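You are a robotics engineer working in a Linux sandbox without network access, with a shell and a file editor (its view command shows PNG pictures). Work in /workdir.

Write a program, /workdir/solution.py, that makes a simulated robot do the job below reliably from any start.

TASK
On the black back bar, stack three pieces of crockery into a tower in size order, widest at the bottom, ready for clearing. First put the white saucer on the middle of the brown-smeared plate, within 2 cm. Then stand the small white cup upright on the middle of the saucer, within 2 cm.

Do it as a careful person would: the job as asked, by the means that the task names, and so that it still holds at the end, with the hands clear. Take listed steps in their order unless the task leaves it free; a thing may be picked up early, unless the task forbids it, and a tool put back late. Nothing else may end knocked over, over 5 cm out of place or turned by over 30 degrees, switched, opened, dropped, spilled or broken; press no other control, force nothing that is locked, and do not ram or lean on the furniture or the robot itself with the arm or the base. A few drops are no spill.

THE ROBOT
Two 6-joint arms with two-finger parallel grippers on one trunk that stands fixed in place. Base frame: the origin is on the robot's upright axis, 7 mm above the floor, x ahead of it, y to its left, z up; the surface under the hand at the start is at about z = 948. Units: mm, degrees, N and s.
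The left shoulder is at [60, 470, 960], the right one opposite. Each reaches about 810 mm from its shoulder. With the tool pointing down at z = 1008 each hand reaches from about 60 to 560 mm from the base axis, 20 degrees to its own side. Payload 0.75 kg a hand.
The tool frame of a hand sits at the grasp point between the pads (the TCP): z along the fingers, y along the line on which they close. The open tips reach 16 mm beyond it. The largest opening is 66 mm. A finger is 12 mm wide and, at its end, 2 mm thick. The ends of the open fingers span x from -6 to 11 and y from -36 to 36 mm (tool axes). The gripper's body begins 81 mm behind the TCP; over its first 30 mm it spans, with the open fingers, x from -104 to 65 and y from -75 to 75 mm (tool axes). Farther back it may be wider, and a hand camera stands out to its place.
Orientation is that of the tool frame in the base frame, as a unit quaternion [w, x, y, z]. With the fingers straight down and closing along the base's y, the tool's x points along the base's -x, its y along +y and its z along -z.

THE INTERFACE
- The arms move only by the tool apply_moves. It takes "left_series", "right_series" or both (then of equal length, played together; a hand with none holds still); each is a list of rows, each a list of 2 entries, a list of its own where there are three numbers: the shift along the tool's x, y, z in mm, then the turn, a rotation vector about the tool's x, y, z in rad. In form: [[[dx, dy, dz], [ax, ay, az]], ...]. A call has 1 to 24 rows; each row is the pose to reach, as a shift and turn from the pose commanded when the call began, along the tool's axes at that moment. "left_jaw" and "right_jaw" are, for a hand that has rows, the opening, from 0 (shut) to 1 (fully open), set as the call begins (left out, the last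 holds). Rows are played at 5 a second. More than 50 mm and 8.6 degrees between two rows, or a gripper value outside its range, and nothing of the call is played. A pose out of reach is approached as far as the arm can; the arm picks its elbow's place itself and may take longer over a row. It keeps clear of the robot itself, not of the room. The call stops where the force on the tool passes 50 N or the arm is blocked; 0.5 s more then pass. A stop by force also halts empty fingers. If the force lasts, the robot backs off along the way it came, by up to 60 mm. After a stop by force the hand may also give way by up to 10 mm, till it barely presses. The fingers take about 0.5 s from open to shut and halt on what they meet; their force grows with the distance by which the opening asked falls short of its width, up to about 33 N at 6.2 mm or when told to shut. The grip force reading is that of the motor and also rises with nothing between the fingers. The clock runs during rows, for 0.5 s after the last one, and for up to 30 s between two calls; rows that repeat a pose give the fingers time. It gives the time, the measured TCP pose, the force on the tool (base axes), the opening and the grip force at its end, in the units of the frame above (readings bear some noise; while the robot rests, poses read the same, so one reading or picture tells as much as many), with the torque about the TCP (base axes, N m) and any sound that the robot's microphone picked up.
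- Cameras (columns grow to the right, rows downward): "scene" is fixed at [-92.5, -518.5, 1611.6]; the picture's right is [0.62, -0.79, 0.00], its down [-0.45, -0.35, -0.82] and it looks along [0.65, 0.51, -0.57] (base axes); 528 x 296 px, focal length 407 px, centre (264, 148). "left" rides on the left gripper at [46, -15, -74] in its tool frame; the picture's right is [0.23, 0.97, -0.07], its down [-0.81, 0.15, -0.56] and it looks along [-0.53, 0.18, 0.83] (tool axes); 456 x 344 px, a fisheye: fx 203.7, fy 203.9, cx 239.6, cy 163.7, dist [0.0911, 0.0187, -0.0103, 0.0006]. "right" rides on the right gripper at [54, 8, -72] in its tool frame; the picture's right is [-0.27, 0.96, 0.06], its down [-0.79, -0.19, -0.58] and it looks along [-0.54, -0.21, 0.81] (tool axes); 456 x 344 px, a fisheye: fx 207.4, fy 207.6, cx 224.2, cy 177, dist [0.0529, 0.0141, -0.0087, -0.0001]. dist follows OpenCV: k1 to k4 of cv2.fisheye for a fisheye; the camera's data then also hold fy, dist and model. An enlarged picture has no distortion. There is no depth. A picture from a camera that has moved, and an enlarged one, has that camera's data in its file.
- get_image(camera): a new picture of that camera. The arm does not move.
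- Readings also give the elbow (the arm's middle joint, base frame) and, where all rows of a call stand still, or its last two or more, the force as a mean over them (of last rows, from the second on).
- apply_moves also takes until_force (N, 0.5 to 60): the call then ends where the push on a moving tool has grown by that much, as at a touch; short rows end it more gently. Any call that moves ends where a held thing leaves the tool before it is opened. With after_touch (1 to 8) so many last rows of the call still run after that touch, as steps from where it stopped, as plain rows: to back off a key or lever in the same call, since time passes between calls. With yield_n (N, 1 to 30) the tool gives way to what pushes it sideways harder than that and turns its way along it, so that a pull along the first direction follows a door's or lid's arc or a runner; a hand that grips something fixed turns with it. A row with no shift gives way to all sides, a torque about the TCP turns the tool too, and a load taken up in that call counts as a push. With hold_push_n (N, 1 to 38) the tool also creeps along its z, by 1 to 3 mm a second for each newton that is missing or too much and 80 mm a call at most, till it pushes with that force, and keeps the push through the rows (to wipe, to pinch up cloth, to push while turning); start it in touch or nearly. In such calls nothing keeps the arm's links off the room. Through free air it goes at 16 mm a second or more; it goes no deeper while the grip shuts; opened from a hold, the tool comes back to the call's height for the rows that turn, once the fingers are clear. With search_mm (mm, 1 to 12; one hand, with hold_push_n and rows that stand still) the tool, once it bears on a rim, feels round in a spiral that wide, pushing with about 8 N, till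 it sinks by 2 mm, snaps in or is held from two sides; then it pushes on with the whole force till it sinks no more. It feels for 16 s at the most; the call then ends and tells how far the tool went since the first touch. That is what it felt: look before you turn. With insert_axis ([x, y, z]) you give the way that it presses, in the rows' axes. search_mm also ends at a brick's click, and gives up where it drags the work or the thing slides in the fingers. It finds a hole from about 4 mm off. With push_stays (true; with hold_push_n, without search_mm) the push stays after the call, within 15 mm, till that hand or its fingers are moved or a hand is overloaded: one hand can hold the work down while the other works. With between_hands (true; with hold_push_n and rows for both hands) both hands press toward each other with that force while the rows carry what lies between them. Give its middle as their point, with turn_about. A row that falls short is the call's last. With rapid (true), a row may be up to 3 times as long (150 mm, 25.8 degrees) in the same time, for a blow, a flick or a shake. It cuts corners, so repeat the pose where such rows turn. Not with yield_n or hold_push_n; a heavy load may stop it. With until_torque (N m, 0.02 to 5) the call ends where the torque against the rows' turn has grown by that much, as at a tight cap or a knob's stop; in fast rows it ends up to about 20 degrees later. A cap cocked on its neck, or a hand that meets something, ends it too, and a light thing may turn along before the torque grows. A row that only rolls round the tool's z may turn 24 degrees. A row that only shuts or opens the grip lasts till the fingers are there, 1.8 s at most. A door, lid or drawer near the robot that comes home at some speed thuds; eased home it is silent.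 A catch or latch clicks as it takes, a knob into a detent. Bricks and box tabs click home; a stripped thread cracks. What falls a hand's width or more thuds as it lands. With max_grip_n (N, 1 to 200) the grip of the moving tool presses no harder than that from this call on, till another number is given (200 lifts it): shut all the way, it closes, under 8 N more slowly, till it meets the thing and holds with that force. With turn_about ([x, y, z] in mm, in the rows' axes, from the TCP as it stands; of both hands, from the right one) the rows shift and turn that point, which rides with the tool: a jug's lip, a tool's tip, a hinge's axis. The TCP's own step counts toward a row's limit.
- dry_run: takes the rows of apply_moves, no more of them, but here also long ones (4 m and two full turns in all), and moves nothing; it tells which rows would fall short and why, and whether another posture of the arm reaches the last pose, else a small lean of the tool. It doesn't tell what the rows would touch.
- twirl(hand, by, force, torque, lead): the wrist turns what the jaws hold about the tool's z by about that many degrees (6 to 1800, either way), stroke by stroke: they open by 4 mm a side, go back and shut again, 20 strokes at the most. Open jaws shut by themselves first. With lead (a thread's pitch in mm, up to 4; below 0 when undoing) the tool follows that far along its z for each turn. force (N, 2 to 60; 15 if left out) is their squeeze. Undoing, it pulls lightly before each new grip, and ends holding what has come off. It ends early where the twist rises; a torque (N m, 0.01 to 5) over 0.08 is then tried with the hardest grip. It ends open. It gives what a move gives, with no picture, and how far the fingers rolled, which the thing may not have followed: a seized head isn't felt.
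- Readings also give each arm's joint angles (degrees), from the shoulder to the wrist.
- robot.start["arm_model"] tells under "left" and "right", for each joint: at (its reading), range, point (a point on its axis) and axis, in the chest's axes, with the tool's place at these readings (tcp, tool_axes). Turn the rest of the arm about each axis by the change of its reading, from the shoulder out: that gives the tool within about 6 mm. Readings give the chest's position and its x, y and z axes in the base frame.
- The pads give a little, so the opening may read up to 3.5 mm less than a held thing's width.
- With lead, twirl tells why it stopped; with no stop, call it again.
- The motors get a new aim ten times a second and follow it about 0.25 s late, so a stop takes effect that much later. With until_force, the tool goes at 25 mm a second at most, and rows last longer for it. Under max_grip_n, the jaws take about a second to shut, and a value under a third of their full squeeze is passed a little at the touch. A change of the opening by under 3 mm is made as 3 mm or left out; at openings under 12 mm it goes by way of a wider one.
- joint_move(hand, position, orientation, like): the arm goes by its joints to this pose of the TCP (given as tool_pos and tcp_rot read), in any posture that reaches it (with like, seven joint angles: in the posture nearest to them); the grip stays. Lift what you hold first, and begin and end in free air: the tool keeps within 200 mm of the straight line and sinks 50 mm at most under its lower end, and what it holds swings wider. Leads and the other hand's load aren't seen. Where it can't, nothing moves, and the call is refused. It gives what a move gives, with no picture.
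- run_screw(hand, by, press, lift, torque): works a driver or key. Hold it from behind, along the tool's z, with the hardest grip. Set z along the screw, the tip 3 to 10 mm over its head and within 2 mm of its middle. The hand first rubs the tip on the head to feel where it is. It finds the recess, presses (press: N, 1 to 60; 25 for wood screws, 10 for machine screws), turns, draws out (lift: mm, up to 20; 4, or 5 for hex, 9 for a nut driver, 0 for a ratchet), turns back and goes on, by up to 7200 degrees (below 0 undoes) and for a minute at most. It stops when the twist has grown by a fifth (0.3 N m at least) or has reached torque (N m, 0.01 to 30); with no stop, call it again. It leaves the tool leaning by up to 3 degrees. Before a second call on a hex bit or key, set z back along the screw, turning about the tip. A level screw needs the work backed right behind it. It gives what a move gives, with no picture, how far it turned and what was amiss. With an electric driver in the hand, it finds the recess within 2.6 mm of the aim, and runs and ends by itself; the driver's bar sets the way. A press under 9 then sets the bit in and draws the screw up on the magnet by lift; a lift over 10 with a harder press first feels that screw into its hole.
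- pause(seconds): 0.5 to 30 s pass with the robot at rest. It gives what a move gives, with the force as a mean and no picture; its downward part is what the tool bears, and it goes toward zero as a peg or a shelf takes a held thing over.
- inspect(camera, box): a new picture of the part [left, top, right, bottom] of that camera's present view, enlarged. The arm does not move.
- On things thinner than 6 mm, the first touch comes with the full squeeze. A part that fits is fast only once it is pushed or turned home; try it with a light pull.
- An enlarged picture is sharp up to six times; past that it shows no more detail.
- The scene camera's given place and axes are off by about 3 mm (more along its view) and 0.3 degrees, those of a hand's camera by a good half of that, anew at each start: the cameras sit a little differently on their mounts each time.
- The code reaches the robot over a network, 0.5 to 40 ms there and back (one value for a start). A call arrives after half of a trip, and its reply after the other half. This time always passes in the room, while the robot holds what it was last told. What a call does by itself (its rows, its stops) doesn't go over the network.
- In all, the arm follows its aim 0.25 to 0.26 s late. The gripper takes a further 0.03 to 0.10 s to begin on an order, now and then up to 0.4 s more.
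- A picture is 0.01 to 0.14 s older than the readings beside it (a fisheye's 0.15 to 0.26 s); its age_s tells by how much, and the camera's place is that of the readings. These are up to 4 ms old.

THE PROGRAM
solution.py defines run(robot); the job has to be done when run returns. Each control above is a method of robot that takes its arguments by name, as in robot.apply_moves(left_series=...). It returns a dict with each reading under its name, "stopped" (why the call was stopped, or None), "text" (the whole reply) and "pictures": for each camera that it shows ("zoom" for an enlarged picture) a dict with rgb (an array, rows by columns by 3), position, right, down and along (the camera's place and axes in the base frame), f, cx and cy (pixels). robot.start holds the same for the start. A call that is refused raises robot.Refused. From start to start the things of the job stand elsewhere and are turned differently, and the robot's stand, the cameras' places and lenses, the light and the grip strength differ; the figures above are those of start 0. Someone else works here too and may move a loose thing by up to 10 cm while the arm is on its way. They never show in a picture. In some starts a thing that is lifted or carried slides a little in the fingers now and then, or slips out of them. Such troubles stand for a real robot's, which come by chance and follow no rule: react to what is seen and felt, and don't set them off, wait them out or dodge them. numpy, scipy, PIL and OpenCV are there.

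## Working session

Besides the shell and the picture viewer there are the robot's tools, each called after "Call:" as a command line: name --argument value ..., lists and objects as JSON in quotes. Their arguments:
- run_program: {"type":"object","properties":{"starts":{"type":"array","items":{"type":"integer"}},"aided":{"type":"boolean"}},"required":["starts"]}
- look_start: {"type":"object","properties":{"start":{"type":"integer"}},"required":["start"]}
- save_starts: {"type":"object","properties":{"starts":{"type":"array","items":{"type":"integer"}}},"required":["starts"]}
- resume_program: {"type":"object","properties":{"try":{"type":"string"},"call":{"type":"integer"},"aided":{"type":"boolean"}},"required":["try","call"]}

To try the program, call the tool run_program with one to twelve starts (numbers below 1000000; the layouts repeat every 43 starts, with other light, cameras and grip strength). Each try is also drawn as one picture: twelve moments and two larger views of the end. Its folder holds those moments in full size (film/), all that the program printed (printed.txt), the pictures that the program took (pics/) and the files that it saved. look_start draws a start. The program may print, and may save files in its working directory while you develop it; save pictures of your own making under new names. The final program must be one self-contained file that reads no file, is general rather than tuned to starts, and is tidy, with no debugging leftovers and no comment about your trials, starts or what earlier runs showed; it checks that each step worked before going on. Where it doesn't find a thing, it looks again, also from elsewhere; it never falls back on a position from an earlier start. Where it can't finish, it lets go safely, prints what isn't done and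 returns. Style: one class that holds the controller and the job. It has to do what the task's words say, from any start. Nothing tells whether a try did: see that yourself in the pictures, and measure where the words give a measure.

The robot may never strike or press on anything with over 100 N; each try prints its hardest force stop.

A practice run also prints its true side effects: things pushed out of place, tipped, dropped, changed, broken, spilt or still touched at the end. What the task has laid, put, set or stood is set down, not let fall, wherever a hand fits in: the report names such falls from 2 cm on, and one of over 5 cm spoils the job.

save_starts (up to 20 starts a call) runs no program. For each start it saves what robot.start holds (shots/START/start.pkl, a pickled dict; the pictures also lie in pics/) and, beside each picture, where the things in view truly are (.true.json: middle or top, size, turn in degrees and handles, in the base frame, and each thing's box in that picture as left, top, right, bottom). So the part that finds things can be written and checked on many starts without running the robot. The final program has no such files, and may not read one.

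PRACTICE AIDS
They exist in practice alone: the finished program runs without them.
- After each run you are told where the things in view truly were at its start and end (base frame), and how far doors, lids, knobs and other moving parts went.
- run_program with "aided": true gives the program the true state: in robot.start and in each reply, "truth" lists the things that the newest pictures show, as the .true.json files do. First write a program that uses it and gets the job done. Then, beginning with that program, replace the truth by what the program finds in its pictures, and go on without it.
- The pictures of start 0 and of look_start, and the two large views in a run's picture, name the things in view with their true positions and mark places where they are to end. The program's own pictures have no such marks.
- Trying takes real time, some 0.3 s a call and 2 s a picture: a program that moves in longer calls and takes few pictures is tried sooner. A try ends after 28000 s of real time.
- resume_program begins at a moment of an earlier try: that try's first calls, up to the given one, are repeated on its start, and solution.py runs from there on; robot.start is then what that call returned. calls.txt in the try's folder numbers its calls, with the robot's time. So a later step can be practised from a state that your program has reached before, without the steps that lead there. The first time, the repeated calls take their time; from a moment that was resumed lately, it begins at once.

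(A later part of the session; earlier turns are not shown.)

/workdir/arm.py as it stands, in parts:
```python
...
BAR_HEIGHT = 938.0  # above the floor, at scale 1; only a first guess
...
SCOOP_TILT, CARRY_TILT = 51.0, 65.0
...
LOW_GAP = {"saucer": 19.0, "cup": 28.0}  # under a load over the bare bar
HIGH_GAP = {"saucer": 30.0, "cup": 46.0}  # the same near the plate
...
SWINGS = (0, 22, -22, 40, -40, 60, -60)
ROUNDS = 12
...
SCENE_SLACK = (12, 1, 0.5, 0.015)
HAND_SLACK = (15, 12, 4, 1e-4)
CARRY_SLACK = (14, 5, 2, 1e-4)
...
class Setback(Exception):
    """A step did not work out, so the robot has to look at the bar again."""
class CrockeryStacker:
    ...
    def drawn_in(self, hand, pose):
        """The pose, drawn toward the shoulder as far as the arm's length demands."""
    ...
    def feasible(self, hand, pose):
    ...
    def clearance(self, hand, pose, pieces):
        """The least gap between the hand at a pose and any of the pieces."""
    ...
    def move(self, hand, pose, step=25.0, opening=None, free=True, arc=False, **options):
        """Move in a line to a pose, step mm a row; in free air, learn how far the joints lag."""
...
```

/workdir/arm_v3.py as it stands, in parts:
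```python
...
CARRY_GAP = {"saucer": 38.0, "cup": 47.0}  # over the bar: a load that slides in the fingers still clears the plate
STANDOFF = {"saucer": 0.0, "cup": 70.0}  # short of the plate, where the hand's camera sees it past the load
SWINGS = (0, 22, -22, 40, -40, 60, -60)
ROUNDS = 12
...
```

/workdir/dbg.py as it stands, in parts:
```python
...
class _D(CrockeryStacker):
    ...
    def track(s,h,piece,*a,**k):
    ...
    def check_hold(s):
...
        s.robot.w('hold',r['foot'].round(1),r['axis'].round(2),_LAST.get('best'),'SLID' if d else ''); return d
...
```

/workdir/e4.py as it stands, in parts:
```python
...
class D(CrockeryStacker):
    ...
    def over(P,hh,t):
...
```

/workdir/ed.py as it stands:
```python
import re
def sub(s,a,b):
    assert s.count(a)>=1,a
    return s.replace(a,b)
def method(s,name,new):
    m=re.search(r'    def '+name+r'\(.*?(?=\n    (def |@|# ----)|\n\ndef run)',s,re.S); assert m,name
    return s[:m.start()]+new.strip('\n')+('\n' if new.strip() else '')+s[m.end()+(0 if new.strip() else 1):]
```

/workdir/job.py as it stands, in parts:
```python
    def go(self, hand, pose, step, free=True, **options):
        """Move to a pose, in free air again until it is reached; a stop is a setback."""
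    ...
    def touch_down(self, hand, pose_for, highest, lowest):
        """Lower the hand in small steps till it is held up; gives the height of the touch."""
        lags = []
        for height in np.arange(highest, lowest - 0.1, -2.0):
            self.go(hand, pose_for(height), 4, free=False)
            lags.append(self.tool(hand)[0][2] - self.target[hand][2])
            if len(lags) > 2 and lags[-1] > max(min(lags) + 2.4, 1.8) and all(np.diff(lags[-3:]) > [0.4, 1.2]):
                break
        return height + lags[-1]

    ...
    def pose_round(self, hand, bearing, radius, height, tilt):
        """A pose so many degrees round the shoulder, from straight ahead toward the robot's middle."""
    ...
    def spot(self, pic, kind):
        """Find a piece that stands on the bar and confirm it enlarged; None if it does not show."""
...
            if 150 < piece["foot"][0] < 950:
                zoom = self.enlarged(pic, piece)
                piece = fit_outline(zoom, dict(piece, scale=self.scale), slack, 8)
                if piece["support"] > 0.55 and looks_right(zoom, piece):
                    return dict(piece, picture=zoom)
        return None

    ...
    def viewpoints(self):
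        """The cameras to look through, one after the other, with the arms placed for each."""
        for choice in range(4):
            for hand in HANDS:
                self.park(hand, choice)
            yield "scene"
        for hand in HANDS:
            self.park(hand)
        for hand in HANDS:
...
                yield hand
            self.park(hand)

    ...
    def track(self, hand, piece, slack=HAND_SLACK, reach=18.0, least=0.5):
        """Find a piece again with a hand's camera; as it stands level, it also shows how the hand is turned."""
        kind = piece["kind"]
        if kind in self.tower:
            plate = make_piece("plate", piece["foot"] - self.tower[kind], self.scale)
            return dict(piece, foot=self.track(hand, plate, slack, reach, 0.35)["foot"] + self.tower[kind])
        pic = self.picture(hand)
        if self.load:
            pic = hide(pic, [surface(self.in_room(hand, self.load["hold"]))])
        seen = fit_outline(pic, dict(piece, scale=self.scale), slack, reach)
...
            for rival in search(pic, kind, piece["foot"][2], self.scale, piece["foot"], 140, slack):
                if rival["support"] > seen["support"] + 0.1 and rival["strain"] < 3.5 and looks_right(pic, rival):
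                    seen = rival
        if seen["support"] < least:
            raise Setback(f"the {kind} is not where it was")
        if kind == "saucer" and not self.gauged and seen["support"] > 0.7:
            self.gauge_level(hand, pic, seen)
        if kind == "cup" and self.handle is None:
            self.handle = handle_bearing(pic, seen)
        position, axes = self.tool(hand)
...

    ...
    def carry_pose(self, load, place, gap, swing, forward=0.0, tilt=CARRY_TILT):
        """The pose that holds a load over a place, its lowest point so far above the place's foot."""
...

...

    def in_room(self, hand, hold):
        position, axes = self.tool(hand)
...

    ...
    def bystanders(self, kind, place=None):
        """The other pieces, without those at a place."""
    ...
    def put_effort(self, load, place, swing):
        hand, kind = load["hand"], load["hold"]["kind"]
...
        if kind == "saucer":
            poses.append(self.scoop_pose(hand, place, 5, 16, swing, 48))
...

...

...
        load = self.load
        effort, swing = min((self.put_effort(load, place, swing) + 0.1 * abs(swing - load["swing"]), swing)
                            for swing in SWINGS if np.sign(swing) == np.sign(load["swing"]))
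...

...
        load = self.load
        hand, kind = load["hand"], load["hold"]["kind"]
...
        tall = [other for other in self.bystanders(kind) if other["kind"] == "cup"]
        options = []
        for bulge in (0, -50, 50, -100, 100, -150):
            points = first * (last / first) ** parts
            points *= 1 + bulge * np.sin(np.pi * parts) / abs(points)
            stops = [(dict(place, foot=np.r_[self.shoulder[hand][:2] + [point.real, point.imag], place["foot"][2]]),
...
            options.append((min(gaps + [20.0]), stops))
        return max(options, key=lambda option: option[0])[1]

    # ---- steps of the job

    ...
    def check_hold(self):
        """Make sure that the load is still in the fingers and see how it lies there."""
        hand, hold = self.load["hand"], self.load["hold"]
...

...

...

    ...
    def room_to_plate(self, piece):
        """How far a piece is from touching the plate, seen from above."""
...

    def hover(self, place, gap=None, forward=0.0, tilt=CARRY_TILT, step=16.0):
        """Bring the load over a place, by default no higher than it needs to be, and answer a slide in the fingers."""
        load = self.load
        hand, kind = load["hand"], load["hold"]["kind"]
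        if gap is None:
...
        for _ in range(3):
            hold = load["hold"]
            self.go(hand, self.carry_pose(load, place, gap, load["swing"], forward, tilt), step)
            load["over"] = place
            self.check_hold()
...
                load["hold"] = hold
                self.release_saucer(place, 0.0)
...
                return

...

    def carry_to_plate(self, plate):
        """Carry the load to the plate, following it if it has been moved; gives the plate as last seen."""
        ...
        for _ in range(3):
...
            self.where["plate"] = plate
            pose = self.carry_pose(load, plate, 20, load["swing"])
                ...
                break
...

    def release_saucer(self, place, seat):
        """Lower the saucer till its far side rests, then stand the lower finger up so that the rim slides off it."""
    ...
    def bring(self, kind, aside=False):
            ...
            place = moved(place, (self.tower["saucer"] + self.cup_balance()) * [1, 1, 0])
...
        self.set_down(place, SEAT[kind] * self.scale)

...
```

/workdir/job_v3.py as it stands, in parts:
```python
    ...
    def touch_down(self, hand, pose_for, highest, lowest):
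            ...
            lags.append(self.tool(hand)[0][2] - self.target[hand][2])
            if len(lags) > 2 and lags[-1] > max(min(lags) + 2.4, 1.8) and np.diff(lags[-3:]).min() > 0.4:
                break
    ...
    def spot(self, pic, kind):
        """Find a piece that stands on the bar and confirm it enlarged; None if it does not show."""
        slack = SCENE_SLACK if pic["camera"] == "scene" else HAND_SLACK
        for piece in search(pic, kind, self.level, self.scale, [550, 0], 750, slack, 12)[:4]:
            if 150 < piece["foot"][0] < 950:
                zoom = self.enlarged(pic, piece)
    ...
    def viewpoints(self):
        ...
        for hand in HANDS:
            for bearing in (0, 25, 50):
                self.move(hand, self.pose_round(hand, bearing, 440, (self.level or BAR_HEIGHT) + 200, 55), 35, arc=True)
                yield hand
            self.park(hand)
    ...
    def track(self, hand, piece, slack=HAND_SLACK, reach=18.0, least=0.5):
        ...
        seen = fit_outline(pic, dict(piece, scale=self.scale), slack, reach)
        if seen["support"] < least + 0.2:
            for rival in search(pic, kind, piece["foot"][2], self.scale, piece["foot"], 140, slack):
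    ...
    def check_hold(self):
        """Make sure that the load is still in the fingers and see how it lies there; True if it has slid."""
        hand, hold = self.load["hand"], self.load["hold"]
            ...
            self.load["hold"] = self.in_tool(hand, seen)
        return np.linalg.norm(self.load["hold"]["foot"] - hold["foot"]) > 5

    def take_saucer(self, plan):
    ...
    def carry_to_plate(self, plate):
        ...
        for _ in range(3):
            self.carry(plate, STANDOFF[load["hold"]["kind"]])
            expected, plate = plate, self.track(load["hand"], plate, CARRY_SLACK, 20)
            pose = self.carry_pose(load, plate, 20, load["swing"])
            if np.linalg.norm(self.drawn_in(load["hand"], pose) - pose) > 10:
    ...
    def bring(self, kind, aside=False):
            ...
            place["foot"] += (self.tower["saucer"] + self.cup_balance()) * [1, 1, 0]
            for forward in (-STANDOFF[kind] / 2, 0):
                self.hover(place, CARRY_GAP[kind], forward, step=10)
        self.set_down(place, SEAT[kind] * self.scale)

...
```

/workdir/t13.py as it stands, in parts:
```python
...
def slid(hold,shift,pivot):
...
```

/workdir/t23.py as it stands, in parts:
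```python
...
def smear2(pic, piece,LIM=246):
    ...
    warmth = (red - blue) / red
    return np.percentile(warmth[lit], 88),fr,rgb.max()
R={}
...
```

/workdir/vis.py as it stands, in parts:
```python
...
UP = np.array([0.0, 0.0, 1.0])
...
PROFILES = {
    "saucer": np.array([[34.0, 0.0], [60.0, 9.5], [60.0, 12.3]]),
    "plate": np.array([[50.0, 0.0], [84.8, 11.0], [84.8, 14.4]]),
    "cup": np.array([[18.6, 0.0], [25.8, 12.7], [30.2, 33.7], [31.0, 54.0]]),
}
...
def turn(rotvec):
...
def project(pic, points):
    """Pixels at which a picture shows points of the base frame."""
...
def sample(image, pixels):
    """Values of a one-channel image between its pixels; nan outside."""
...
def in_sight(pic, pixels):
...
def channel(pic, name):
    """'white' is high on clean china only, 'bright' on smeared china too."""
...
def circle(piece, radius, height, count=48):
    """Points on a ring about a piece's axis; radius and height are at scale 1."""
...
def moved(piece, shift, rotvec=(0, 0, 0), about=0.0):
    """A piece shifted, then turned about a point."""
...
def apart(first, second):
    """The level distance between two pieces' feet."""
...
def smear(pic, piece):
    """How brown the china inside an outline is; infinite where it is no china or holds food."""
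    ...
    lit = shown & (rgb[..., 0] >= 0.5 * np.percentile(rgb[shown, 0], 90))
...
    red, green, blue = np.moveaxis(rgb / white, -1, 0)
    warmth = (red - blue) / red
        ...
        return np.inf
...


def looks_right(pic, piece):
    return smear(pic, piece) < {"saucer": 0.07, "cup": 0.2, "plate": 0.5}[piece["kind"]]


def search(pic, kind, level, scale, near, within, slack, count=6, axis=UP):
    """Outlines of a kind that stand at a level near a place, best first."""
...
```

```bash
cd /workdir && grep -c LOOKOUT arm.py job.py; python3 - <<'E'
from ed import *
v=open('vis.py').read()
v=sub(v,'''    white = rgb[shown & (rgb.min(-1) >= np.percentile(rgb[shown].min(-1), 88))].mean(0)
''','''    matt = lit & (rgb.max(-1) < 246)
    matt = matt if matt.sum() > 0.1 * lit.sum() else lit
    white = rgb[matt & (rgb.min(-1) >= np.percentile(rgb[matt].min(-1), 88))].mean(0)
''')
v=sub(v,'return np.percentile(warmth[lit], 88)','return np.percentile(warmth[matt], 88)')
open('vis.py','w').write(v)

a=open('arm.py').read()
a=sub(a,'''STANDOFF = {"saucer": 0.0, "cup": 70.0}  # short of the plate, where the hand's camera sees it past the load
''','''# Where a hand's camera sees most of the plate past the load: beyond its middle, and toward the other hand.
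LOOKOUT = {"saucer": (20.0, 26.0), "cup": (-70.0, 0.0)}
''')
open('arm.py','w').write(a)

s=open('job.py').read()
s=sub(s,'np.diff(lags[-3:]).min() > 0.4:','all(np.diff(lags[-3:]) > [0.4, 1.2]):')
s=sub(s,'''            for bearing in (0, 25, 50):
                self.move(hand, self.pose_round(hand, bearing, 440, (self.level or BAR_HEIGHT) + 200, 55), 35, arc=True)
''','''            for bearing, radius in ((0, 380), (25, 420), (50, 480)):
                self.move(hand, self.pose_round(hand, bearing, radius, (self.level or BAR_HEIGHT) + 210, 20), 35, arc=True)
''')
s=sub(s,'''        slack = SCENE_SLACK if pic["camera"] == "scene" else HAND_SLACK
        for piece in search(pic, kind, self.level, self.scale, [550, 0], 750, slack, 12)[:4]:
''','''        near, within, slack = ([550, 0], 750, SCENE_SLACK) if pic["camera"] == "scene" else (pic["position"], 400, HAND_SLACK)
        for piece in search(pic, kind, self.level, self.scale, near, within, slack, 12)[:4]:
''')
s=sub(s,'''    def in_room(self, hand, hold):''','''    def lookout(self, load, place, swing):
        """The stop near a place from which the hand's camera sees it past the load."""
        heading = self.heading(load["hand"], self.carry_pose(load, place, 0, swing))
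        forward, inward = LOOKOUT[load["hold"]["kind"]]
        return moved(place, turn(UP * np.radians(heading)) @ [forward, -inward if load["hand"] == "left" else inward, 0])

    def in_room(self, hand, hold):''')
s=sub(s,'''        poses = [self.carry_pose(load, place, HIGH_GAP[kind], swing, forward) for forward in (0, -STANDOFF[kind])]
''','''        poses = [self.carry_pose(load, place, HIGH_GAP[kind], swing),
                 self.drawn_in(hand, self.carry_pose(load, self.lookout(load, place, swing), HIGH_GAP[kind], swing))]
''')
s=method(s,'route','''
    def easiest_swing(self, place):
        """The swing with which the load is best set down at a place, without the wrist having to turn over."""
        load = self.load
        effort, swing = min((self.put_effort(load, place, swing) + 0.1 * abs(swing - load["swing"]), swing)
                            for swing in SWINGS if np.sign(swing) == np.sign(load["swing"]))
        return swing if effort < np.inf else load["swing"]

    def route(self, place, swing):
        """The stops (place, swing) on the load's way to a place, clear of the cup."""
        load = self.load
        hand, kind = load["hand"], load["hold"]["kind"]
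        first, last = (complex(*(end["foot"] - self.shoulder[hand])[:2]) for end in (load["over"], place))
        parts = np.linspace(0, 1, int(abs(last - first) / 38) + 2)[1:]
        tall = [other for other in self.bystanders(kind) if other["kind"] == "cup"]
        options = []
        for bulge in (0, -50, 50, -100, 100, -150):
            points = first * (last / first) ** parts
            points *= 1 + bulge * np.sin(np.pi * parts) / abs(points)
            stops = [(dict(place, foot=np.r_[self.shoulder[hand][:2] + [point.real, point.imag], place["foot"][2]]),
                      load["swing"] + (swing - load["swing"]) * part) for point, part in zip(points, parts)]
            poses = [self.carry_pose(load, stop, LOW_GAP[kind], between) for stop, between in stops[:-1]]
            gaps = [self.clearance(hand, pose, tall) if self.feasible(hand, pose) else 0.0 for pose in poses]
            gaps += [apart(stop, cup) - 110 * self.scale for stop, _ in stops[:-1] for cup in tall]
            options.append((min(gaps + [20.0]), stops))
        return max(options, key=lambda option: option[0])[1]
''')
s=method(s,'hover','''
    def hover(self, place, gap=None, forward=0.0, tilt=CARRY_TILT, step=16.0):
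        """Bring the load over a place, by default no higher than it needs to be, and answer a slide in the fingers."""
        load = self.load
        hand, kind = load["hand"], load["hold"]["kind"]
        if gap is None:
            gap = (LOW_GAP if self.room_to_plate(dict(place, kind=kind)) > 55 else HIGH_GAP)[kind]
        for _ in range(3):
            hold = load["hold"]
            self.go(hand, self.carry_pose(load, place, gap, load["swing"], forward, tilt), step)
            load["over"] = place
            self.check_hold()
            sagging = kind == "saucer" and load["hold"]["axis"][2] > -0.11
            if sagging and self.room_to_plate(self.in_room(hand, load["hold"])) > 8:
                load["hold"] = hold
                self.release_saucer(place, 0.0)
                raise Setback("the saucer sagged in the fingers and was put down for a new grip")
            if np.linalg.norm(load["hold"]["foot"] - hold["foot"]) < 5:
                return
''')
s=sub(s,'''        return np.linalg.norm(self.load["hold"]["foot"] - hold["foot"]) > 5
''','')
s=sub(s,'and see how it lies there; True if it has slid."""','and see how it lies there."""')
s=method(s,'carry','''
    def carry(self, place, swing=None):
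        for stop, between in self.route(place, self.easiest_swing(place) if swing is None else swing):
            self.load["swing"] = between
            self.hover(stop)
''')
s=sub(s,'''            self.carry(plate, STANDOFF[load["hold"]["kind"]])
            expected, plate = plate, self.track(load["hand"], plate, CARRY_SLACK, 20)
''','''            swing = self.easiest_swing(plate)
            self.carry(self.lookout(load, plate, swing), swing)
            expected, plate = plate, self.track(load["hand"], plate, CARRY_SLACK, 20, 0.4)
''')
s=sub(s,'''            for forward in (-STANDOFF[kind] / 2, 0):
                self.hover(place, HIGH_GAP[kind], forward, step=10)
''','''        self.carry(place, self.load["swing"])
''')
s=sub(s,'if seen["support"] < least + 0.2:','if seen["support"] < least + 0.25:')
open('job.py','w').write(s)
d=open('dbg.py').read()
d=sub(d,"d=super().check_hold(); r=s.load['hold']","h=s.load['hold']; super().check_hold(); r=s.load['hold']; d=np.linalg.norm(r['foot']-h['foot'])>5")
open('dbg.py','w').write(d)
E
cat vis.py arm.py job.py dbg.py > solution.py; grep -n STANDOFF solution.py; sed -i "s/st=c.route(c.where\['plate'\],STANDOFF\[k\])/st=c.route(c.where['plate'],c.easiest_swing(c.where['plate']))/" t4.py; python3 t4.py; python3 t23.py | grep -v -E 'new|unsat'
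```

```text
arm.py:0
job.py:0
0 ('r', 0, 65, 0, 0, 10) ('r', 2, 50, 0, 0, 7) | 1 ('r', 0, 65, 0, 0, 9) ('r', 2, 50, 0, 0, 5)
2 ('l', 0, 65, 0, 0, 7) ('r', 2, 50, 0, 0, 6) | 3 ('l', 0, 65, 0, 0, 8) ('r', 20, 50, -22, -22, 8)
4 ('l', 0, 65, 0, 0, 7) ('l', 20, 50, 22, 22, 7) | 6 ('l', 0, 65, 0, 0, 7) ('r', 20, 50, -22, -22, 7) | 7 ('r', 0, 65, 0, 0, 8) ('r', 28, 50, 0, 0, 5)
8 ('l', 3, 65, 0, 0, 8) ('r', 17, 50, 0, 0, 5) | 9 ('l', 33, 65, -60, -22, 6) ('l', 27, 50, 40, 22, 8)
10 ('l', 27, 65, -40, -22, 10) ('r', 2, 50, 0, 0, 7) | 11 ('l', 0, 65, 0, 0, 9) ('r', 9, 50, 0, 0, 5)
12 ('l', 25, 65, -40, -22, 9) ('r', 2, 50, 0, 0, 8) | 13 ('r', 11, 65, 0, 0, 7) ('r', 2, 50, 0, 0, 5)
14 ('l', 16, 65, 0, 0, 8) ('l', 2, 50, 0, 0, 7) | 15 ('l', 0, 65, 0, 0, 5) ('l', 25, 60, 0, 0, 9)
16 ('l', 0, 65, 0, 0, 6) ('r', 2, 50, 0, 0, 9) | 17 ('r', 0, 65, 0, 0, 6) ('r', 2, 50, 0, 0, 6)
18 ('l', 0, 65, 0, 0, 8) ('r', 33, 60, 0, 0, 7) | 19 ('l', 0, 65, 0, 0, 5) ('r', 4, 50, 0, 0, 5)
20 ('l', 15, 65, 0, 0, 7) ('l', 21, 55, 22, 22, 7) | 21 ('r', 0, 65, 0, 0, 8) ('r', 15, 60, 0, 0, 7)
22 ('l', 0, 65, 0, 0, 6) ('r', 17, 60, 0, 0, 8) | 23 ('l', 13, 65, 0, 0, 5) ('r', 2, 50, 0, 0, 9)
24 ('l', 0, 65, 0, 0, 7) ('l', 45, 60, 0, 0, 7) | 25 ('l', 0, 65, 0, 0, 8) ('r', 2, 50, 0, 0, 8)
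26 ('r', 23, 65, 0, 0, 9) ('r', 25, 60, 0, 0, 9) | 27 ('l', 0, 65, 0, 0, 11) ('r', 8, 60, 0, 0, 9)
28 ('l', 28, 65, -40, -22, 9) ('l', 10, 60, 0, 0, 6) | 29 ('r', 0, 65, 0, 0, 9) ('r', 2, 50, 0, 0, 5)
30 ('l', 0, 65, 0, 0, 5) ('r', 7, 50, 0, 0, 5) | 31 ('l', 25, 65, -40, -22, 7) ('l', 74, 60, 22, 22, 7)
32 ('l', 0, 65, 0, 0, 9) ('r', 2, 50, 0, 0, 7) | 33 ('l', 0, 65, 0, 0, 10) ('r', 19, 50, 0, 0, 5)
34 ('l', 0, 65, 0, 0, 5) ('r', 2, 50, 0, 0, 6) | 35 ('l', 2, 65, 0, 0, 6) ('r', 18, 50, 0, 0, 10)
36 ('l', 32, 65, -40, -22, 8) ('r', 3, 55, 0, 0, 6) | 37 ('l', 0, 65, 0, 0, 7) ('r', 2, 50, 0, 0, 7)
38 ('l', 0, 65, 0, 0, 7) ('r', 5, 55, 0, 0, 8) | 39 ('l', 1, 65, 0, 0, 7) ('r', 2, 50, 0, 0, 7)
0.32451796531677246 0.09642553329467773
('cup', False, 0) 52
    old [-0.02 -0.   -0.   -0.  ] 0.03 [0.07 0.07 0.07 0.11] ('013_52', 6) ('013_47', 51)
('cup', True, 0) 50
    old [-0.   -0.    0.01  0.01] 0.03 [0.05 0.05 0.05  inf] ('011_13', 13) ('013_47', 53)
('plate', False, 0) 52
    old [0.   0.   0.07 0.07] 0.19 [0.28 0.28  inf  inf] ('011_12', 5) ('013_47', 51)
('plate', False, 1) 44
    old [0.   0.02 0.06 0.06] 0.16 [0.23 0.24  inf  inf] ('012_12', 63) ('013_47', 160)
('plate', False, 2) 36
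    old [0.04 0.06 0.08 0.08] 0.12 [0.18 0.21 0.23 0.24] ('013_46', 125) ('010_0', 105)
('plate', True, 0) 51
    old [0.15 0.16 0.17 0.17] 0.22 [inf inf inf inf] ('013_43', 7) ('011_11', 8)
('plate', True, 1) 43
    old [0.05 0.08 0.09 0.09] 0.14 [0.29  inf  inf  inf] ('011_13', 72) ('013_47', 161)
('plate', True, 2) 35
    old [0.03 0.06 0.07 0.09] 0.13 [0.16 0.16 0.16 0.17] ('011_6', 146) ('013_51', 128)
('saucer', False, 0) 52
    old [-0. -0. -0. -0.] 0.0 [0.01 0.01 0.01 0.02] ('010_15', 6) ('011_13', 9)
('saucer', True, 0) 51
    old [-0.01 -0.   -0.   -0.  ] 0.01 [0.02 0.03 0.03 0.04] ('013_46', 9) ('013_47', 54)
```

```bash
cd /workdir && cat > t25.py <<'E'
from t9 import *
import pickle
def parts(pic,piece,new):
    radius, top = PROFILES[piece["kind"]][-1]
    at = project(pic, [circle(piece, radius * part, top - 5 * (1 - part), 36) for part in np.linspace(0.05, 0.88, 18)])
    rgb = 1 + np.nan_to_num(np.stack([sample(channel(pic, name), at) for name in ("red", "green", "blue")], -1))
    shown = in_sight(pic, at)
    lit = shown & (rgb[..., 0] >= 0.5 * np.percentile(rgb[shown, 0], 90))
    matt = lit & (rgb.max(-1) < 246)
    matt = matt if new and matt.sum() > 0.1 * lit.sum() else lit
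    white = rgb[matt & (rgb.min(-1) >= np.percentile(rgb[matt].min(-1), 88))].mean(0)
    red, green, blue = np.moveaxis(rgb / white, -1, 0)
    warmth = (red - blue) / red
    return ((warmth > 0.5) & lit & (red > 0.7))[:9].mean(),np.percentile((green - red) * lit, 60, axis=1)[12:].max(),white.mean(),np.ptp(white)/white.max()
Z=pickle.load(open('zooms.pkl','rb'))
for new in (0,1):
    v=np.array([parts(z[3],z[4],new) for z in Z])
    for i,nm in enumerate(('food .06','green .05','mean 90','ptp .3')):
        o=np.argsort(v[:,i]*(1 if i==2 else -1))[:5]; print(new,nm,[(round(float(v[j,i]),2),Z[j][0],Z[j][2][0][0],int(Z[j][2][1])) for j in o])
E
python3 t25.py
```

```text
0 food .06 [(0.0, '009_0', 's', 0), (0.0, '009_0', 'p', 0), (0.0, '009_0', 's', 1), (0.0, '009_0', 'c', 0), (0.0, '009_1', 's', 0)]
0 green .05 [(0.04, '013_47', 'c', 1), (0.03, '013_57', 'c', 1), (0.03, '013_43', 'c', 1), (0.03, '013_52', 'c', 0), (0.02, '010_24', 'c', 1)]
0 mean 90 [(161.19, '011_13', 'c', 0), (162.52, '011_14', 'c', 1), (169.18, '010_9', 'p', 1), (170.1, '010_1', 'c', 1), (176.66, '011_8', 'p', 1)]
0 ptp .3 [(0.24, '013_47', 'p', 1), (0.19, '013_57', 'p', 1), (0.19, '013_57', 'p', 0), (0.17, '010_9', 'p', 1), (0.17, '011_9', 'p', 1)]
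1 food .06 [(0.0, '009_0', 's', 0), (0.0, '009_0', 'p', 0), (0.0, '009_0', 's', 1), (0.0, '009_0', 'c', 0), (0.0, '009_1', 's', 0)]
1 green .05 [(0.11, '011_11', 'p', 1), (0.11, '011_12', 'p', 1), (0.11, '012_12', 'p', 1), (0.1, '012_11', 'p', 1), (0.08, '012_11', 'p', 1)]
1 mean 90 [(161.19, '011_13', 'c', 0), (162.52, '011_14', 'c', 1), (169.18, '010_9', 'p', 1), (170.1, '010_1', 'c', 1), (176.66, '011_8', 'p', 1)]
1 ptp .3 [(0.27, '013_47', 'p', 0), (0.24, '013_47', 'p', 1), (0.22, '013_43', 'p', 1), (0.21, '013_43', 'p', 0), (0.19, '013_57', 'p', 1)]
```

```bash
cd /workdir && python3 - <<'E'
from ed import *
v=open('vis.py').read()
a=v.index('    lit = shown & (rgb[..., 0]'); b=v.index('\n\ndef looks_right')
v=v[:a]+'''
    def whitest(among):
        return among & (rgb.min(-1) >= np.percentile(rgb[among].min(-1), 88))

    lit = shown & (rgb[..., 0] >= 0.5 * np.percentile(rgb[shown, 0], 90))
    white = rgb[whitest(shown)].mean(0)
    red, green, blue = np.moveaxis(rgb / white, -1, 0)
    warmth = (red - blue) / red
    food = ((warmth > 0.5) & lit & (red > 0.7))[:9].mean() > 0.06
    green_band = piece["kind"] != "cup" and np.percentile((green - red) * lit, 60, axis=1)[12:].max() > 0.05
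    if white.mean() < 90 or np.ptp(white) > 0.36 * white.max() or food or green_band:
        return np.inf
    # Glare is clipped to pure white, so beside it the camera's colour cast would pass for a smear.
    matt = lit & (rgb.max(-1) < 246)
    matt = matt if matt.sum() > 0.1 * lit.sum() else lit
    return np.percentile(warmth[matt], 88) - warmth[whitest(matt)].mean()
'''+v[b:]
open('vis.py','w').write(v)
E
python3 t23.py | grep -v -E 'new|unsat'; python3 t17.py 2>&1 | tail -12; cat t8.py; python3 t8.py 012 013 | tail -30 | cut -c1-200
```

```text
('cup', False, 0) 52
    old [-0.02 -0.   -0.    0.  ] 0.03 [0.06 0.07 0.07 0.11] ('013_52', 6) ('013_47', 51)
('cup', True, 0) 50
    old [-0.   -0.    0.01  0.01] 0.03 [0.04 0.05 0.05 0.05] ('011_13', 13) ('010_24', 10)
('plate', False, 0) 52
    old [0.   0.   0.07 0.07] 0.18 [0.25 0.25 0.28 0.28] ('011_12', 5) ('010_31', 5)
('plate', False, 1) 44
    old [0.   0.02 0.06 0.06] 0.15 [0.21 0.22 0.22 0.24] ('012_12', 63) ('010_26', 49)
('plate', False, 2) 36
    old [0.04 0.06 0.08 0.08] 0.12 [0.17 0.2  0.2  0.23] ('013_46', 125) ('010_0', 105)
('plate', True, 0) 51
    old [0.1  0.1  0.11 0.11] 0.21 [0.26 0.26 0.26 0.26] ('011_12', 6) ('011_8', 6)
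('plate', True, 1) 43
    old [0.05 0.08 0.09 0.09] 0.14 [0.22 0.23 0.25 0.29] ('011_13', 72) ('010_26', 51)
('plate', True, 2) 35
    old [0.03 0.06 0.07 0.09] 0.12 [0.16 0.16 0.16 0.16] ('011_6', 146) ('013_51', 128)
('saucer', False, 0) 52
    old [-0. -0. -0. -0.] 0.0 [0.01 0.01 0.01 0.02] ('010_15', 6) ('011_13', 9)
('saucer', True, 0) 51
    old [-0.01 -0.   -0.   -0.  ] 0.01 [0.02 0.03 0.03 0.04] ('013_46', 9) ('013_47', 54)
5 1.0 1.0 [-0.03  0.01  0.01]
6 1.0 1.0 [-0.07  0.02  0.06]
7 1.0 1.0 [ 0.    0.04 -0.  ]
8 0.98 1.0 [-0.02  0.02  0.03]
9 0.96 0.96 [ 0.2  -0.31 -0.19]
10 0.93 0.93 [-0.08  0.15  0.11]
13 0.98 1.0 [ 0.05  0.05 -0.05]
14 1.0 1.0 [ 0.69  0.22 -0.5 ]
26 0.98 0.98 [-0.11 -0.17  0.14]
31 0.94 1.0 [0.   0.04 0.  ]
0 6 s1.06 1.02 | 1 5 s1.0 1.01 | 2 -1 p0.91 0.93 | 3 1 s0.92 0.91 | 4 1 p0.91 0.93 | 5 10 p1.07 1.03 | 6 -5 p0.92 0.9 | 7 -2 p0.96 0.99 | 8 4 s0.91 0.89 | 9 -7 p0.93 0.94 | 10 -5 p0.97 0.99 | 11 -4 p0.93 0.94 | 12 4 p0.93 p0.85 s0.92 0.91 | 13 5 s0.93 0.91 | 14 -2 p1.09 1.04 | 15 -1 p1.02 1.02 | 16 -1 s0.99 1.0 | 17 -5 p0.95 0.94 | 18 -5 p1.08 1.04 | 19 3 s0.92 0.9 | 20 -2 p0.91 0.93 | 21 0 p1.05 1.03 | 22 1 p1.03 1.01 | 23 4 s0.9 0.92 | 24 4 p0.96 0.93 | 25 2 s0.92 0.93 | 26 0 p1.05 1.02 | 27 0 p1.01 1.01 | 28 -2 p1.04 1.02 | 29 -2 p0.97 0.99 | 30 3 p0.91 0.9 | 31 4 p0.98 0.99 | 32 -1 p0.92 0.93 | 33 0 p0.92 0.93 | 34 1 p0.94 0.92 | 35 -4 p0.89 0.92 | 36 -5 p0.94 0.91 | 37 5 s0.92 0.9 | 38 -3 p0.95 0.99 | 39 -2 p0.9 0.93 | from dev import *
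exec(open('vis.py').read()+open('arm.py').read()+open('job.py').read())
import pk,sys,os
R=[]
for run in sorted(sum([glob.glob('runs/'+a+'*') for a in sys.argv[1:]],[])):
    run=os.path.basename(run); last=None
    for p in pk.load(run):
        if p['cam']!='scene' or not p['zoom'] or len(p['T'])<3: continue
        T=p['T']; pic=p['pic']; k=T['used plate']['size'][0]/170
        pl=fit_outline(pic,make_piece('plate',tfoot(T,'plate'),k),(12,1,.5,.015),15)
        if pl['support']<0.55: continue
        key=[T[n]['centre'] for n in T]
        if key==last: continue
        last=key
        s=find_rim(pic,'saucer',pl,39); c=find_rim(pic,'cup',s,55); clear=hide(pic,[surface(c)]) if c['support']>.5 else pic
        s=fit_outline(clear,s,(4,1,1.5,1e-4),4)
        on=[np.linalg.norm((tfoot(T,x)-tfoot(T,'plate'))[:2])<40 for x in ('saucer','cup')]
        R.append((*on,s['support']-2*smear(clear,s),c['support'],run,p['n']))
for a in (0,1):
    for b in (0,1):
        print(a,b,'saucer',np.sort([r[2] for r in R if r[:2]==(a,b)]),'cup',np.sort([r[3] for r in R if r[:2]==(a,b)])[[0,-1]])
0 0 saucer [-0.41 -0.38 -0.32 -0.28 -0.28 -0.27 -0.26 -0.26 -0.26 -0.26 -0.25 -0.25 -0.25 -0.24 -0.23 -0.23 -0.23 -0.23 -0.22 -0.21 -0.2  -0.2  -0.19 -0.19 -0.19 -0.18 -0.17 -0.17 -0.16 -0.12 -0.11 -0
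 -0.1  -0.1  -0.09 -0.08 -0.08 -0.07 -0.06 -0.06 -0.04 -0.   -0.    0.04  0.17  0.17  0.17  0.18  0.19  0.19  0.19  0.19  0.2   0.2   0.2   0.21  0.21  0.21  0.36] cup [-0.03  0.14]Traceback (most recent call last):
  File "/workdir/t8.py", line 21, in <module>
    print(a,b,'saucer',np.sort([r[2] for r in R if r[:2]==(a,b)]),'cup',np.sort([r[3] for r in R if r[:2]==(a,b)])[[0,-1]])
                                                                        ~~~~~~~~~~~~~~~~~~~~~~~~~~~~~~~~~~~~~~~~~~^^^^^^^^
IndexError: index 0 is out of bounds for axis 0 with size 0
```

```bash
cd /workdir && python3 - <<'E'
s=open('t8.py').read()
s=s[:s.index('for a in (0,1):')]+'''for a,b in ((0,0),(1,0),(1,1)):
    x=np.sort([r[2] for r in R if r[:2]==(a,b)]); y=np.sort([r[3] for r in R if r[:2]==(a,b)])
    print(a,b,len(x),'saucer',x[[0,1,2,-3,-2,-1]],'cup',y[[0,1,2,-3,-2,-1]])
'''
open('t8.py','w').write(s)
E
python3 t8.py 011 012 013; cat vis.py arm.py job.py dbg.py > solution.py; python3 -c "import solution"
```

```text
0 0 78 saucer [-0.49 -0.41 -0.38  0.37  0.38  0.38] cup [-0.03 -0.03 -0.03  0.12  0.14  0.14]
1 0 46 saucer [0.73 0.84 0.86 1.   1.   1.  ] cup [0.03 0.04 0.04 0.18 0.18 0.19]
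1 1 26 saucer [-0.02  0.69  0.73  0.99  1.    1.01] cup [0.57 0.74 0.77 1.   1.   1.  ]
```

Call:
run_program --starts '[43,44,57,21,22,23,25,27,28,29,30,32]' --aided true

```text
start 43: the program ran to its end; ended at 178 s after 151 calls; force stops 0; side effects: none; picture: runs/014_start43/film.png
truly, at the start (base frame, mm): saucer middle [447.0, 145.0, 955.0], turned -34.0 degrees; used plate top [470.0, -234.0, 956.0], turned -35.0 degrees; espresso cup middle [696.0, -368.0, 976.0], turned 10.0 degrees; used plate middle [470.0, -234.0, 956.0], turned 145.0 degrees; chicken pie middle [420.0, 675.0, 975.0], turned 5.0 degrees; pie plate middle [420.0, 675.0, 956.0], turned 5.0 degrees; roll drawer middle [434.0, -49.0, 805.0], slid to 67.3 (shut 0.0, open 374.0)
truly, at the end (base frame, mm): saucer middle [476.0, -228.0, 962.0], turned -63.0 degrees; used plate top [470.0, -234.0, 956.0], turned -35.0 degrees; espresso cup middle [484.0, -235.0, 990.0], turned -29.0 degrees; chicken pie middle [420.0, 675.0, 975.0], turned 5.0 degrees; pie plate middle [420.0, 675.0, 956.0], turned 5.0 degrees; used plate middle [470.0, -234.0, 956.0], turned 145.0 degrees
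truly, parts that move: roll drawer slides from 0 (shut) to 374 (open) mm: 67.3 at the start, 67.3 to 67.3 on the way, 67.3 at the end
Looking again: the cup is not in the fingers.

start 44: the program ran to its end; ended at 151 s after 125 calls; force stops 0; side effects: none; picture: runs/014_start44/film.png
truly, at the start (base frame, mm): saucer middle [388.0, 208.0, 934.0], turned 130.0 degrees; used plate top [521.0, -93.0, 935.0], turned 47.0 degrees; espresso cup middle [532.0, -253.0, 955.0], turned -10.0 degrees; used plate middle [521.0, -93.0, 935.0], turned -133.0 degrees; roll drawer middle [498.0, 100.0, 787.0], slid to 0.0 (shut 0.0, open 366.0)
truly, at the end (base frame, mm): saucer middle [524.0, -90.0, 941.0], turned 102.0 degrees; used plate top [522.0, -92.0, 935.0], turned 46.0 degrees; espresso cup middle [533.0, -87.0, 969.0], turned 5.0 degrees
truly, parts that move: roll drawer slides from 0 (shut) to 366 (open) mm: 0 at the start, 0 to 0 on the way, 0 at the end

start 57: the program ran to its end; ended at 140 s after 127 calls; force stops 0; side effects: none; picture: runs/014_start57/film.png
truly, at the start (base frame, mm): saucer middle [468.0, 522.0, 982.0], turned 61.0 degrees; used plate top [573.0, 250.0, 983.0], turned -101.0 degrees; espresso cup middle [394.0, 76.0, 1003.0], turned -15.0 degrees; used plate middle [573.0, 250.0, 983.0], turned 79.0 degrees; roll drawer middle [471.0, 383.0, 830.0], slid to 53.1 (shut 0.0, open 379.0)
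truly, at the end (base frame, mm): saucer middle [560.0, 250.0, 989.0], turned 32.0 degrees; used plate top [573.0, 251.0, 983.0], turned -101.0 degrees; espresso cup middle [570.0, 251.0, 1018.0], turned 11.0 degrees; roll drawer middle [471.0, 383.0, 830.0], slid to 53.1 (shut 0.0, open 379.0); spare till roll middle [470.0, 480.0, 815.0], turned 3.0 degrees; spare till roll middle [475.0, 394.0, 815.0], turned 3.0 degrees; spare till roll middle [465.0, 566.0, 815.0], turned 3.0 degrees; used plate middle [573.0, 251.0, 983.0], turned 79.0 degrees; spare till roll middle [460.0, 652.0, 815.0], turned 3.0 degrees
truly, parts that move: roll drawer slides from 0 (shut) to 379 (open) mm: 53.1 at the start, 53.1 to 53.1 on the way, 53.1 at the end

start 21: the program ran to its end; ended at 153 s after 131 calls; force stops 0; side effects: none; picture: runs/014_start21/film.png
truly, at the start (base frame, mm): saucer middle [520.0, -146.0, 965.0], turned -76.0 degrees; used plate top [610.0, -434.0, 966.0], turned 43.0 degrees; espresso cup middle [781.0, -624.0, 986.0], turned -5.0 degrees; chicken pie middle [583.0, 440.0, 985.0], turned -6.0 degrees; pie plate middle [583.0, 440.0, 966.0], turned -6.0 degrees; used plate middle [610.0, -434.0, 966.0], turned -137.0 degrees
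truly, at the end (base frame, mm): saucer middle [612.0, -431.0, 972.0], turned -110.0 degrees; espresso cup middle [621.0, -433.0, 1001.0], turned 6.0 degrees; chicken pie middle [583.0, 440.0, 985.0], turned -6.0 degrees; pie plate middle [583.0, 440.0, 966.0], turned -6.0 degrees; used plate middle [611.0, -434.0, 966.0], turned -137.0 degrees; roll drawer middle [515.0, -282.0, 815.0], slid to 0.0 (shut 0.0, open 375.0)
truly, parts that move: roll drawer slides from 0 (shut) to 375 (open) mm: 0 at the start, 0 to 0 on the way, 0 at the end

start 22: the program ran to its end; ended at 149 s after 130 calls; force stops 0; side effects: none; picture: runs/014_start22/film.png
truly, at the start (base frame, mm): saucer middle [579.0, 276.0, 949.0], turned 41.0 degrees; used plate top [546.0, 58.0, 950.0], turned 59.0 degrees; espresso cup middle [417.0, -184.0, 970.0], turned 7.0 degrees; used plate middle [546.0, 58.0, 950.0], turned -121.0 degrees
truly, at the end (base frame, mm): saucer middle [555.0, 55.0, 956.0], turned 25.0 degrees; used plate top [546.0, 58.0, 950.0], turned 59.0 degrees; espresso cup middle [567.0, 60.0, 984.0], turned 23.0 degrees
truly, parts that move: roll drawer slides from 0 (shut) to 368 (open) mm: 0 at the start, 0 to 0 on the way, 0 at the end

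start 23: the program ran to its end; ended at 143 s after 120 calls; force stops 0; side effects: none; picture: runs/014_start23/film.png
truly, at the start (base frame, mm): saucer middle [411.0, 258.0, 860.0], turned -21.0 degrees; used plate top [369.0, 74.0, 861.0], turned -43.0 degrees; espresso cup middle [549.0, -196.0, 879.0], turned -5.0 degrees; used plate middle [369.0, 74.0, 861.0], turned 137.0 degrees; roll drawer middle [430.0, 56.0, 726.0], slid to 0.0 (shut 0.0, open 335.0); sausage roll middle [629.0, 491.0, 874.0], turned -47.0 degrees
truly, at the end (base frame, mm): saucer middle [372.0, 72.0, 867.0], turned -42.0 degrees; used plate top [369.0, 74.0, 861.0], turned -43.0 degrees; espresso cup middle [380.0, 75.0, 892.0], turned 27.0 degrees; chicken pie middle [487.0, 696.0, 878.0], turned -53.0 degrees; pie plate middle [487.0, 696.0, 861.0], turned -53.0 degrees; sausage roll middle [629.0, 491.0, 874.0], turned -47.0 degrees
truly, parts that move: roll drawer slides from 0 (shut) to 335 (open) mm: 0 at the start, 0 to 0 on the way, 0 at the end

start 25: the program ran to its end; ended at 190 s after 156 calls; force stops 0; side effects: none; picture: runs/014_start25/film.png
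truly, at the start (base frame, mm): saucer middle [568.0, 222.0, 865.0], turned 128.0 degrees; used plate top [466.0, -32.0, 866.0], turned 99.0 degrees; espresso cup middle [664.0, -266.0, 884.0], turned -3.0 degrees; chicken pie middle [388.0, 766.0, 883.0], turned 3.0 degrees; pie plate middle [388.0, 766.0, 866.0], turned 3.0 degrees; used plate middle [466.0, -32.0, 866.0], turned -81.0 degrees; sausage roll middle [605.0, 641.0, 879.0], turned -34.0 degrees; sausage roll middle [656.0, 717.0, 879.0], turned -34.0 degrees; savoury tray middle [656.0, 717.0, 865.0], turned -34.0 degrees; sausage roll middle [656.0, 775.0, 879.0], turned 3.0 degrees; microwave time dial middle [394.0, 1112.0, 1009.0], turned to -0.0 degrees (shut 0.0, open 330.0); microwave start button middle [403.0, 1091.0, 907.0], slid to -0.0 (shut 0.0, open 2.0)
truly, at the end (base frame, mm): saucer middle [469.0, -32.0, 872.0], turned 96.0 degrees; used plate top [465.0, -31.0, 866.0], turned 99.0 degrees; espresso cup middle [477.0, -31.0, 897.0], turned 7.0 degrees; chicken pie middle [388.0, 766.0, 883.0], turned 3.0 degrees; pie plate middle [388.0, 766.0, 866.0], turned 3.0 degrees
truly, parts that move: microwave time dial turns from 0 (shut) to 330 (open) degrees: -0 at the start, -0 to -0 on the way, -0 at the end; microwave start button slides from 0 (shut) to 2 (open) mm: -0 at the start, -0 to -0 on the way, -0 at the end; roll drawer slides from 0 (shut) to 336 (open) mm: 0 at the start, 0 to 0 on the way, 0 at the end
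Looking again: the cup has been moved.

start 27: the program ran to its end; ended at 162 s after 140 calls; force stops 0; side effects: none; picture: runs/014_start27/film.png
truly, at the start (base frame, mm): saucer middle [569.0, 238.0, 941.0], turned -117.0 degrees; used plate top [418.0, -136.0, 942.0], turned -61.0 degrees; espresso cup middle [743.0, -214.0, 962.0], turned 20.0 degrees; used plate middle [418.0, -136.0, 942.0], turned 119.0 degrees; chicken pie middle [454.0, 870.0, 961.0], turned 2.0 degrees; pie plate middle [454.0, 870.0, 942.0], turned 2.0 degrees
truly, at the end (base frame, mm): saucer middle [417.0, -140.0, 948.0], turned -149.0 degrees; used plate top [417.0, -136.0, 942.0], turned -61.0 degrees; espresso cup middle [421.0, -138.0, 976.0], turned 34.0 degrees; used plate middle [417.0, -136.0, 942.0], turned 119.0 degrees
truly, parts that move: roll drawer slides from 0 (shut) to 366 (open) mm: 0 at the start, 0 to 0 on the way, 0 at the end

start 28: the program ran to its end; ended at 152 s after 132 calls; force stops 0; side effects: none; picture: runs/014_start28/film.png
truly, at the start (base frame, mm): saucer middle [396.0, 350.0, 961.0], turned -53.0 degrees; used plate top [660.0, 149.0, 961.0], turned -139.0 degrees; espresso cup middle [594.0, -30.0, 982.0], turned -14.0 degrees; roll drawer middle [514.0, 342.0, 811.0], slid to 0.0 (shut 0.0, open 373.0); used plate middle [660.0, 149.0, 962.0], turned 41.0 degrees
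truly, at the end (base frame, mm): saucer middle [663.0, 144.0, 968.0], turned -57.0 degrees; used plate top [660.0, 149.0, 961.0], turned -139.0 degrees; espresso cup middle [670.0, 144.0, 996.0], turned -1.0 degrees; roll drawer middle [514.0, 342.0, 811.0], slid to 0.0 (shut 0.0, open 373.0)
truly, parts that move: roll drawer slides from 0 (shut) to 373 (open) mm: 0 at the start, 0 to 0 on the way, 0 at the end

start 29: the program ran to its end; ended at 226 s after 187 calls; force stops 0; side effects: none; picture: runs/014_start29/film.png
truly, at the start (base frame, mm): saucer middle [486.0, 115.0, 925.0], turned 103.0 degrees; used plate top [414.0, -207.0, 926.0], turned 95.0 degrees; espresso cup middle [574.0, -301.0, 945.0], turned 12.0 degrees; used plate middle [414.0, -207.0, 926.0], turned -85.0 degrees; roll drawer middle [410.0, 126.0, 780.0], slid to 56.0 (shut 0.0, open 361.0)
truly, at the end (base frame, mm): saucer middle [421.0, -203.0, 932.0], turned 82.0 degrees; used plate top [414.0, -207.0, 926.0], turned 95.0 degrees; espresso cup middle [427.0, -193.0, 959.0], turned 30.0 degrees; used plate middle [414.0, -207.0, 926.0], turned -85.0 degrees
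truly, parts that move: roll drawer slides from 0 (shut) to 361 (open) mm: 56 at the start, 56 to 56 on the way, 56 at the end

start 30: the program ran to its end; ended at 163 s after 128 calls; force stops 0; side effects: none; picture: runs/014_start30/film.png
truly, at the start (base frame, mm): saucer middle [425.0, 126.0, 832.0], turned 16.0 degrees; used plate top [400.0, -54.0, 833.0], turned -24.0 degrees; espresso cup middle [553.0, -151.0, 851.0], turned -7.0 degrees; used plate middle [400.0, -54.0, 833.0], turned 156.0 degrees; roll drawer middle [395.0, -50.0, 701.0], slid to 39.0 (shut 0.0, open 327.0)
truly, at the end (base frame, mm): saucer middle [405.0, -59.0, 838.0], turned 1.0 degrees; used plate top [400.0, -54.0, 833.0], turned -24.0 degrees; espresso cup middle [414.0, -60.0, 863.0], turned -10.0 degrees
truly, parts that move: roll drawer slides from 0 (shut) to 327 (open) mm: 39 at the start, 39 to 39 on the way, 39 at the end
Looking again: the cup is not where it was.

start 32: the program ran to its end; ended at 150 s after 133 calls; force stops 0; side effects: none; picture: runs/014_start32/film.png
truly, at the start (base frame, mm): saucer middle [518.0, 306.0, 872.0], turned 64.0 degrees; used plate top [459.0, -10.0, 872.0], turned 169.0 degrees; espresso cup middle [583.0, -236.0, 891.0], turned -9.0 degrees; chicken pie middle [402.0, 827.0, 890.0], turned 1.0 degrees; pie plate middle [402.0, 827.0, 873.0], turned 1.0 degrees; used plate middle [459.0, -10.0, 873.0], turned -11.0 degrees; sausage roll middle [568.0, 662.0, 886.0], turned -48.0 degrees; sausage roll middle [634.0, 721.0, 886.0], turned -48.0 degrees; savoury tray middle [634.0, 721.0, 872.0], turned -48.0 degrees; sausage roll middle [673.0, 826.0, 886.0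], turned 1.0 degrees
truly, at the end (base frame, mm): saucer middle [462.0, -16.0, 878.0], turned 29.0 degrees; used plate top [459.0, -10.0, 872.0], turned 169.0 degrees; espresso cup middle [471.0, -11.0, 904.0], turned 17.0 degrees; sausage roll middle [568.0, 662.0, 886.0], turned -48.0 degrees
truly, parts that move: roll drawer slides from 0 (shut) to 340 (open) mm: 0 at the start, 0 to 0 on the way, 0 at the end
Looking again: the cup has been moved.
```

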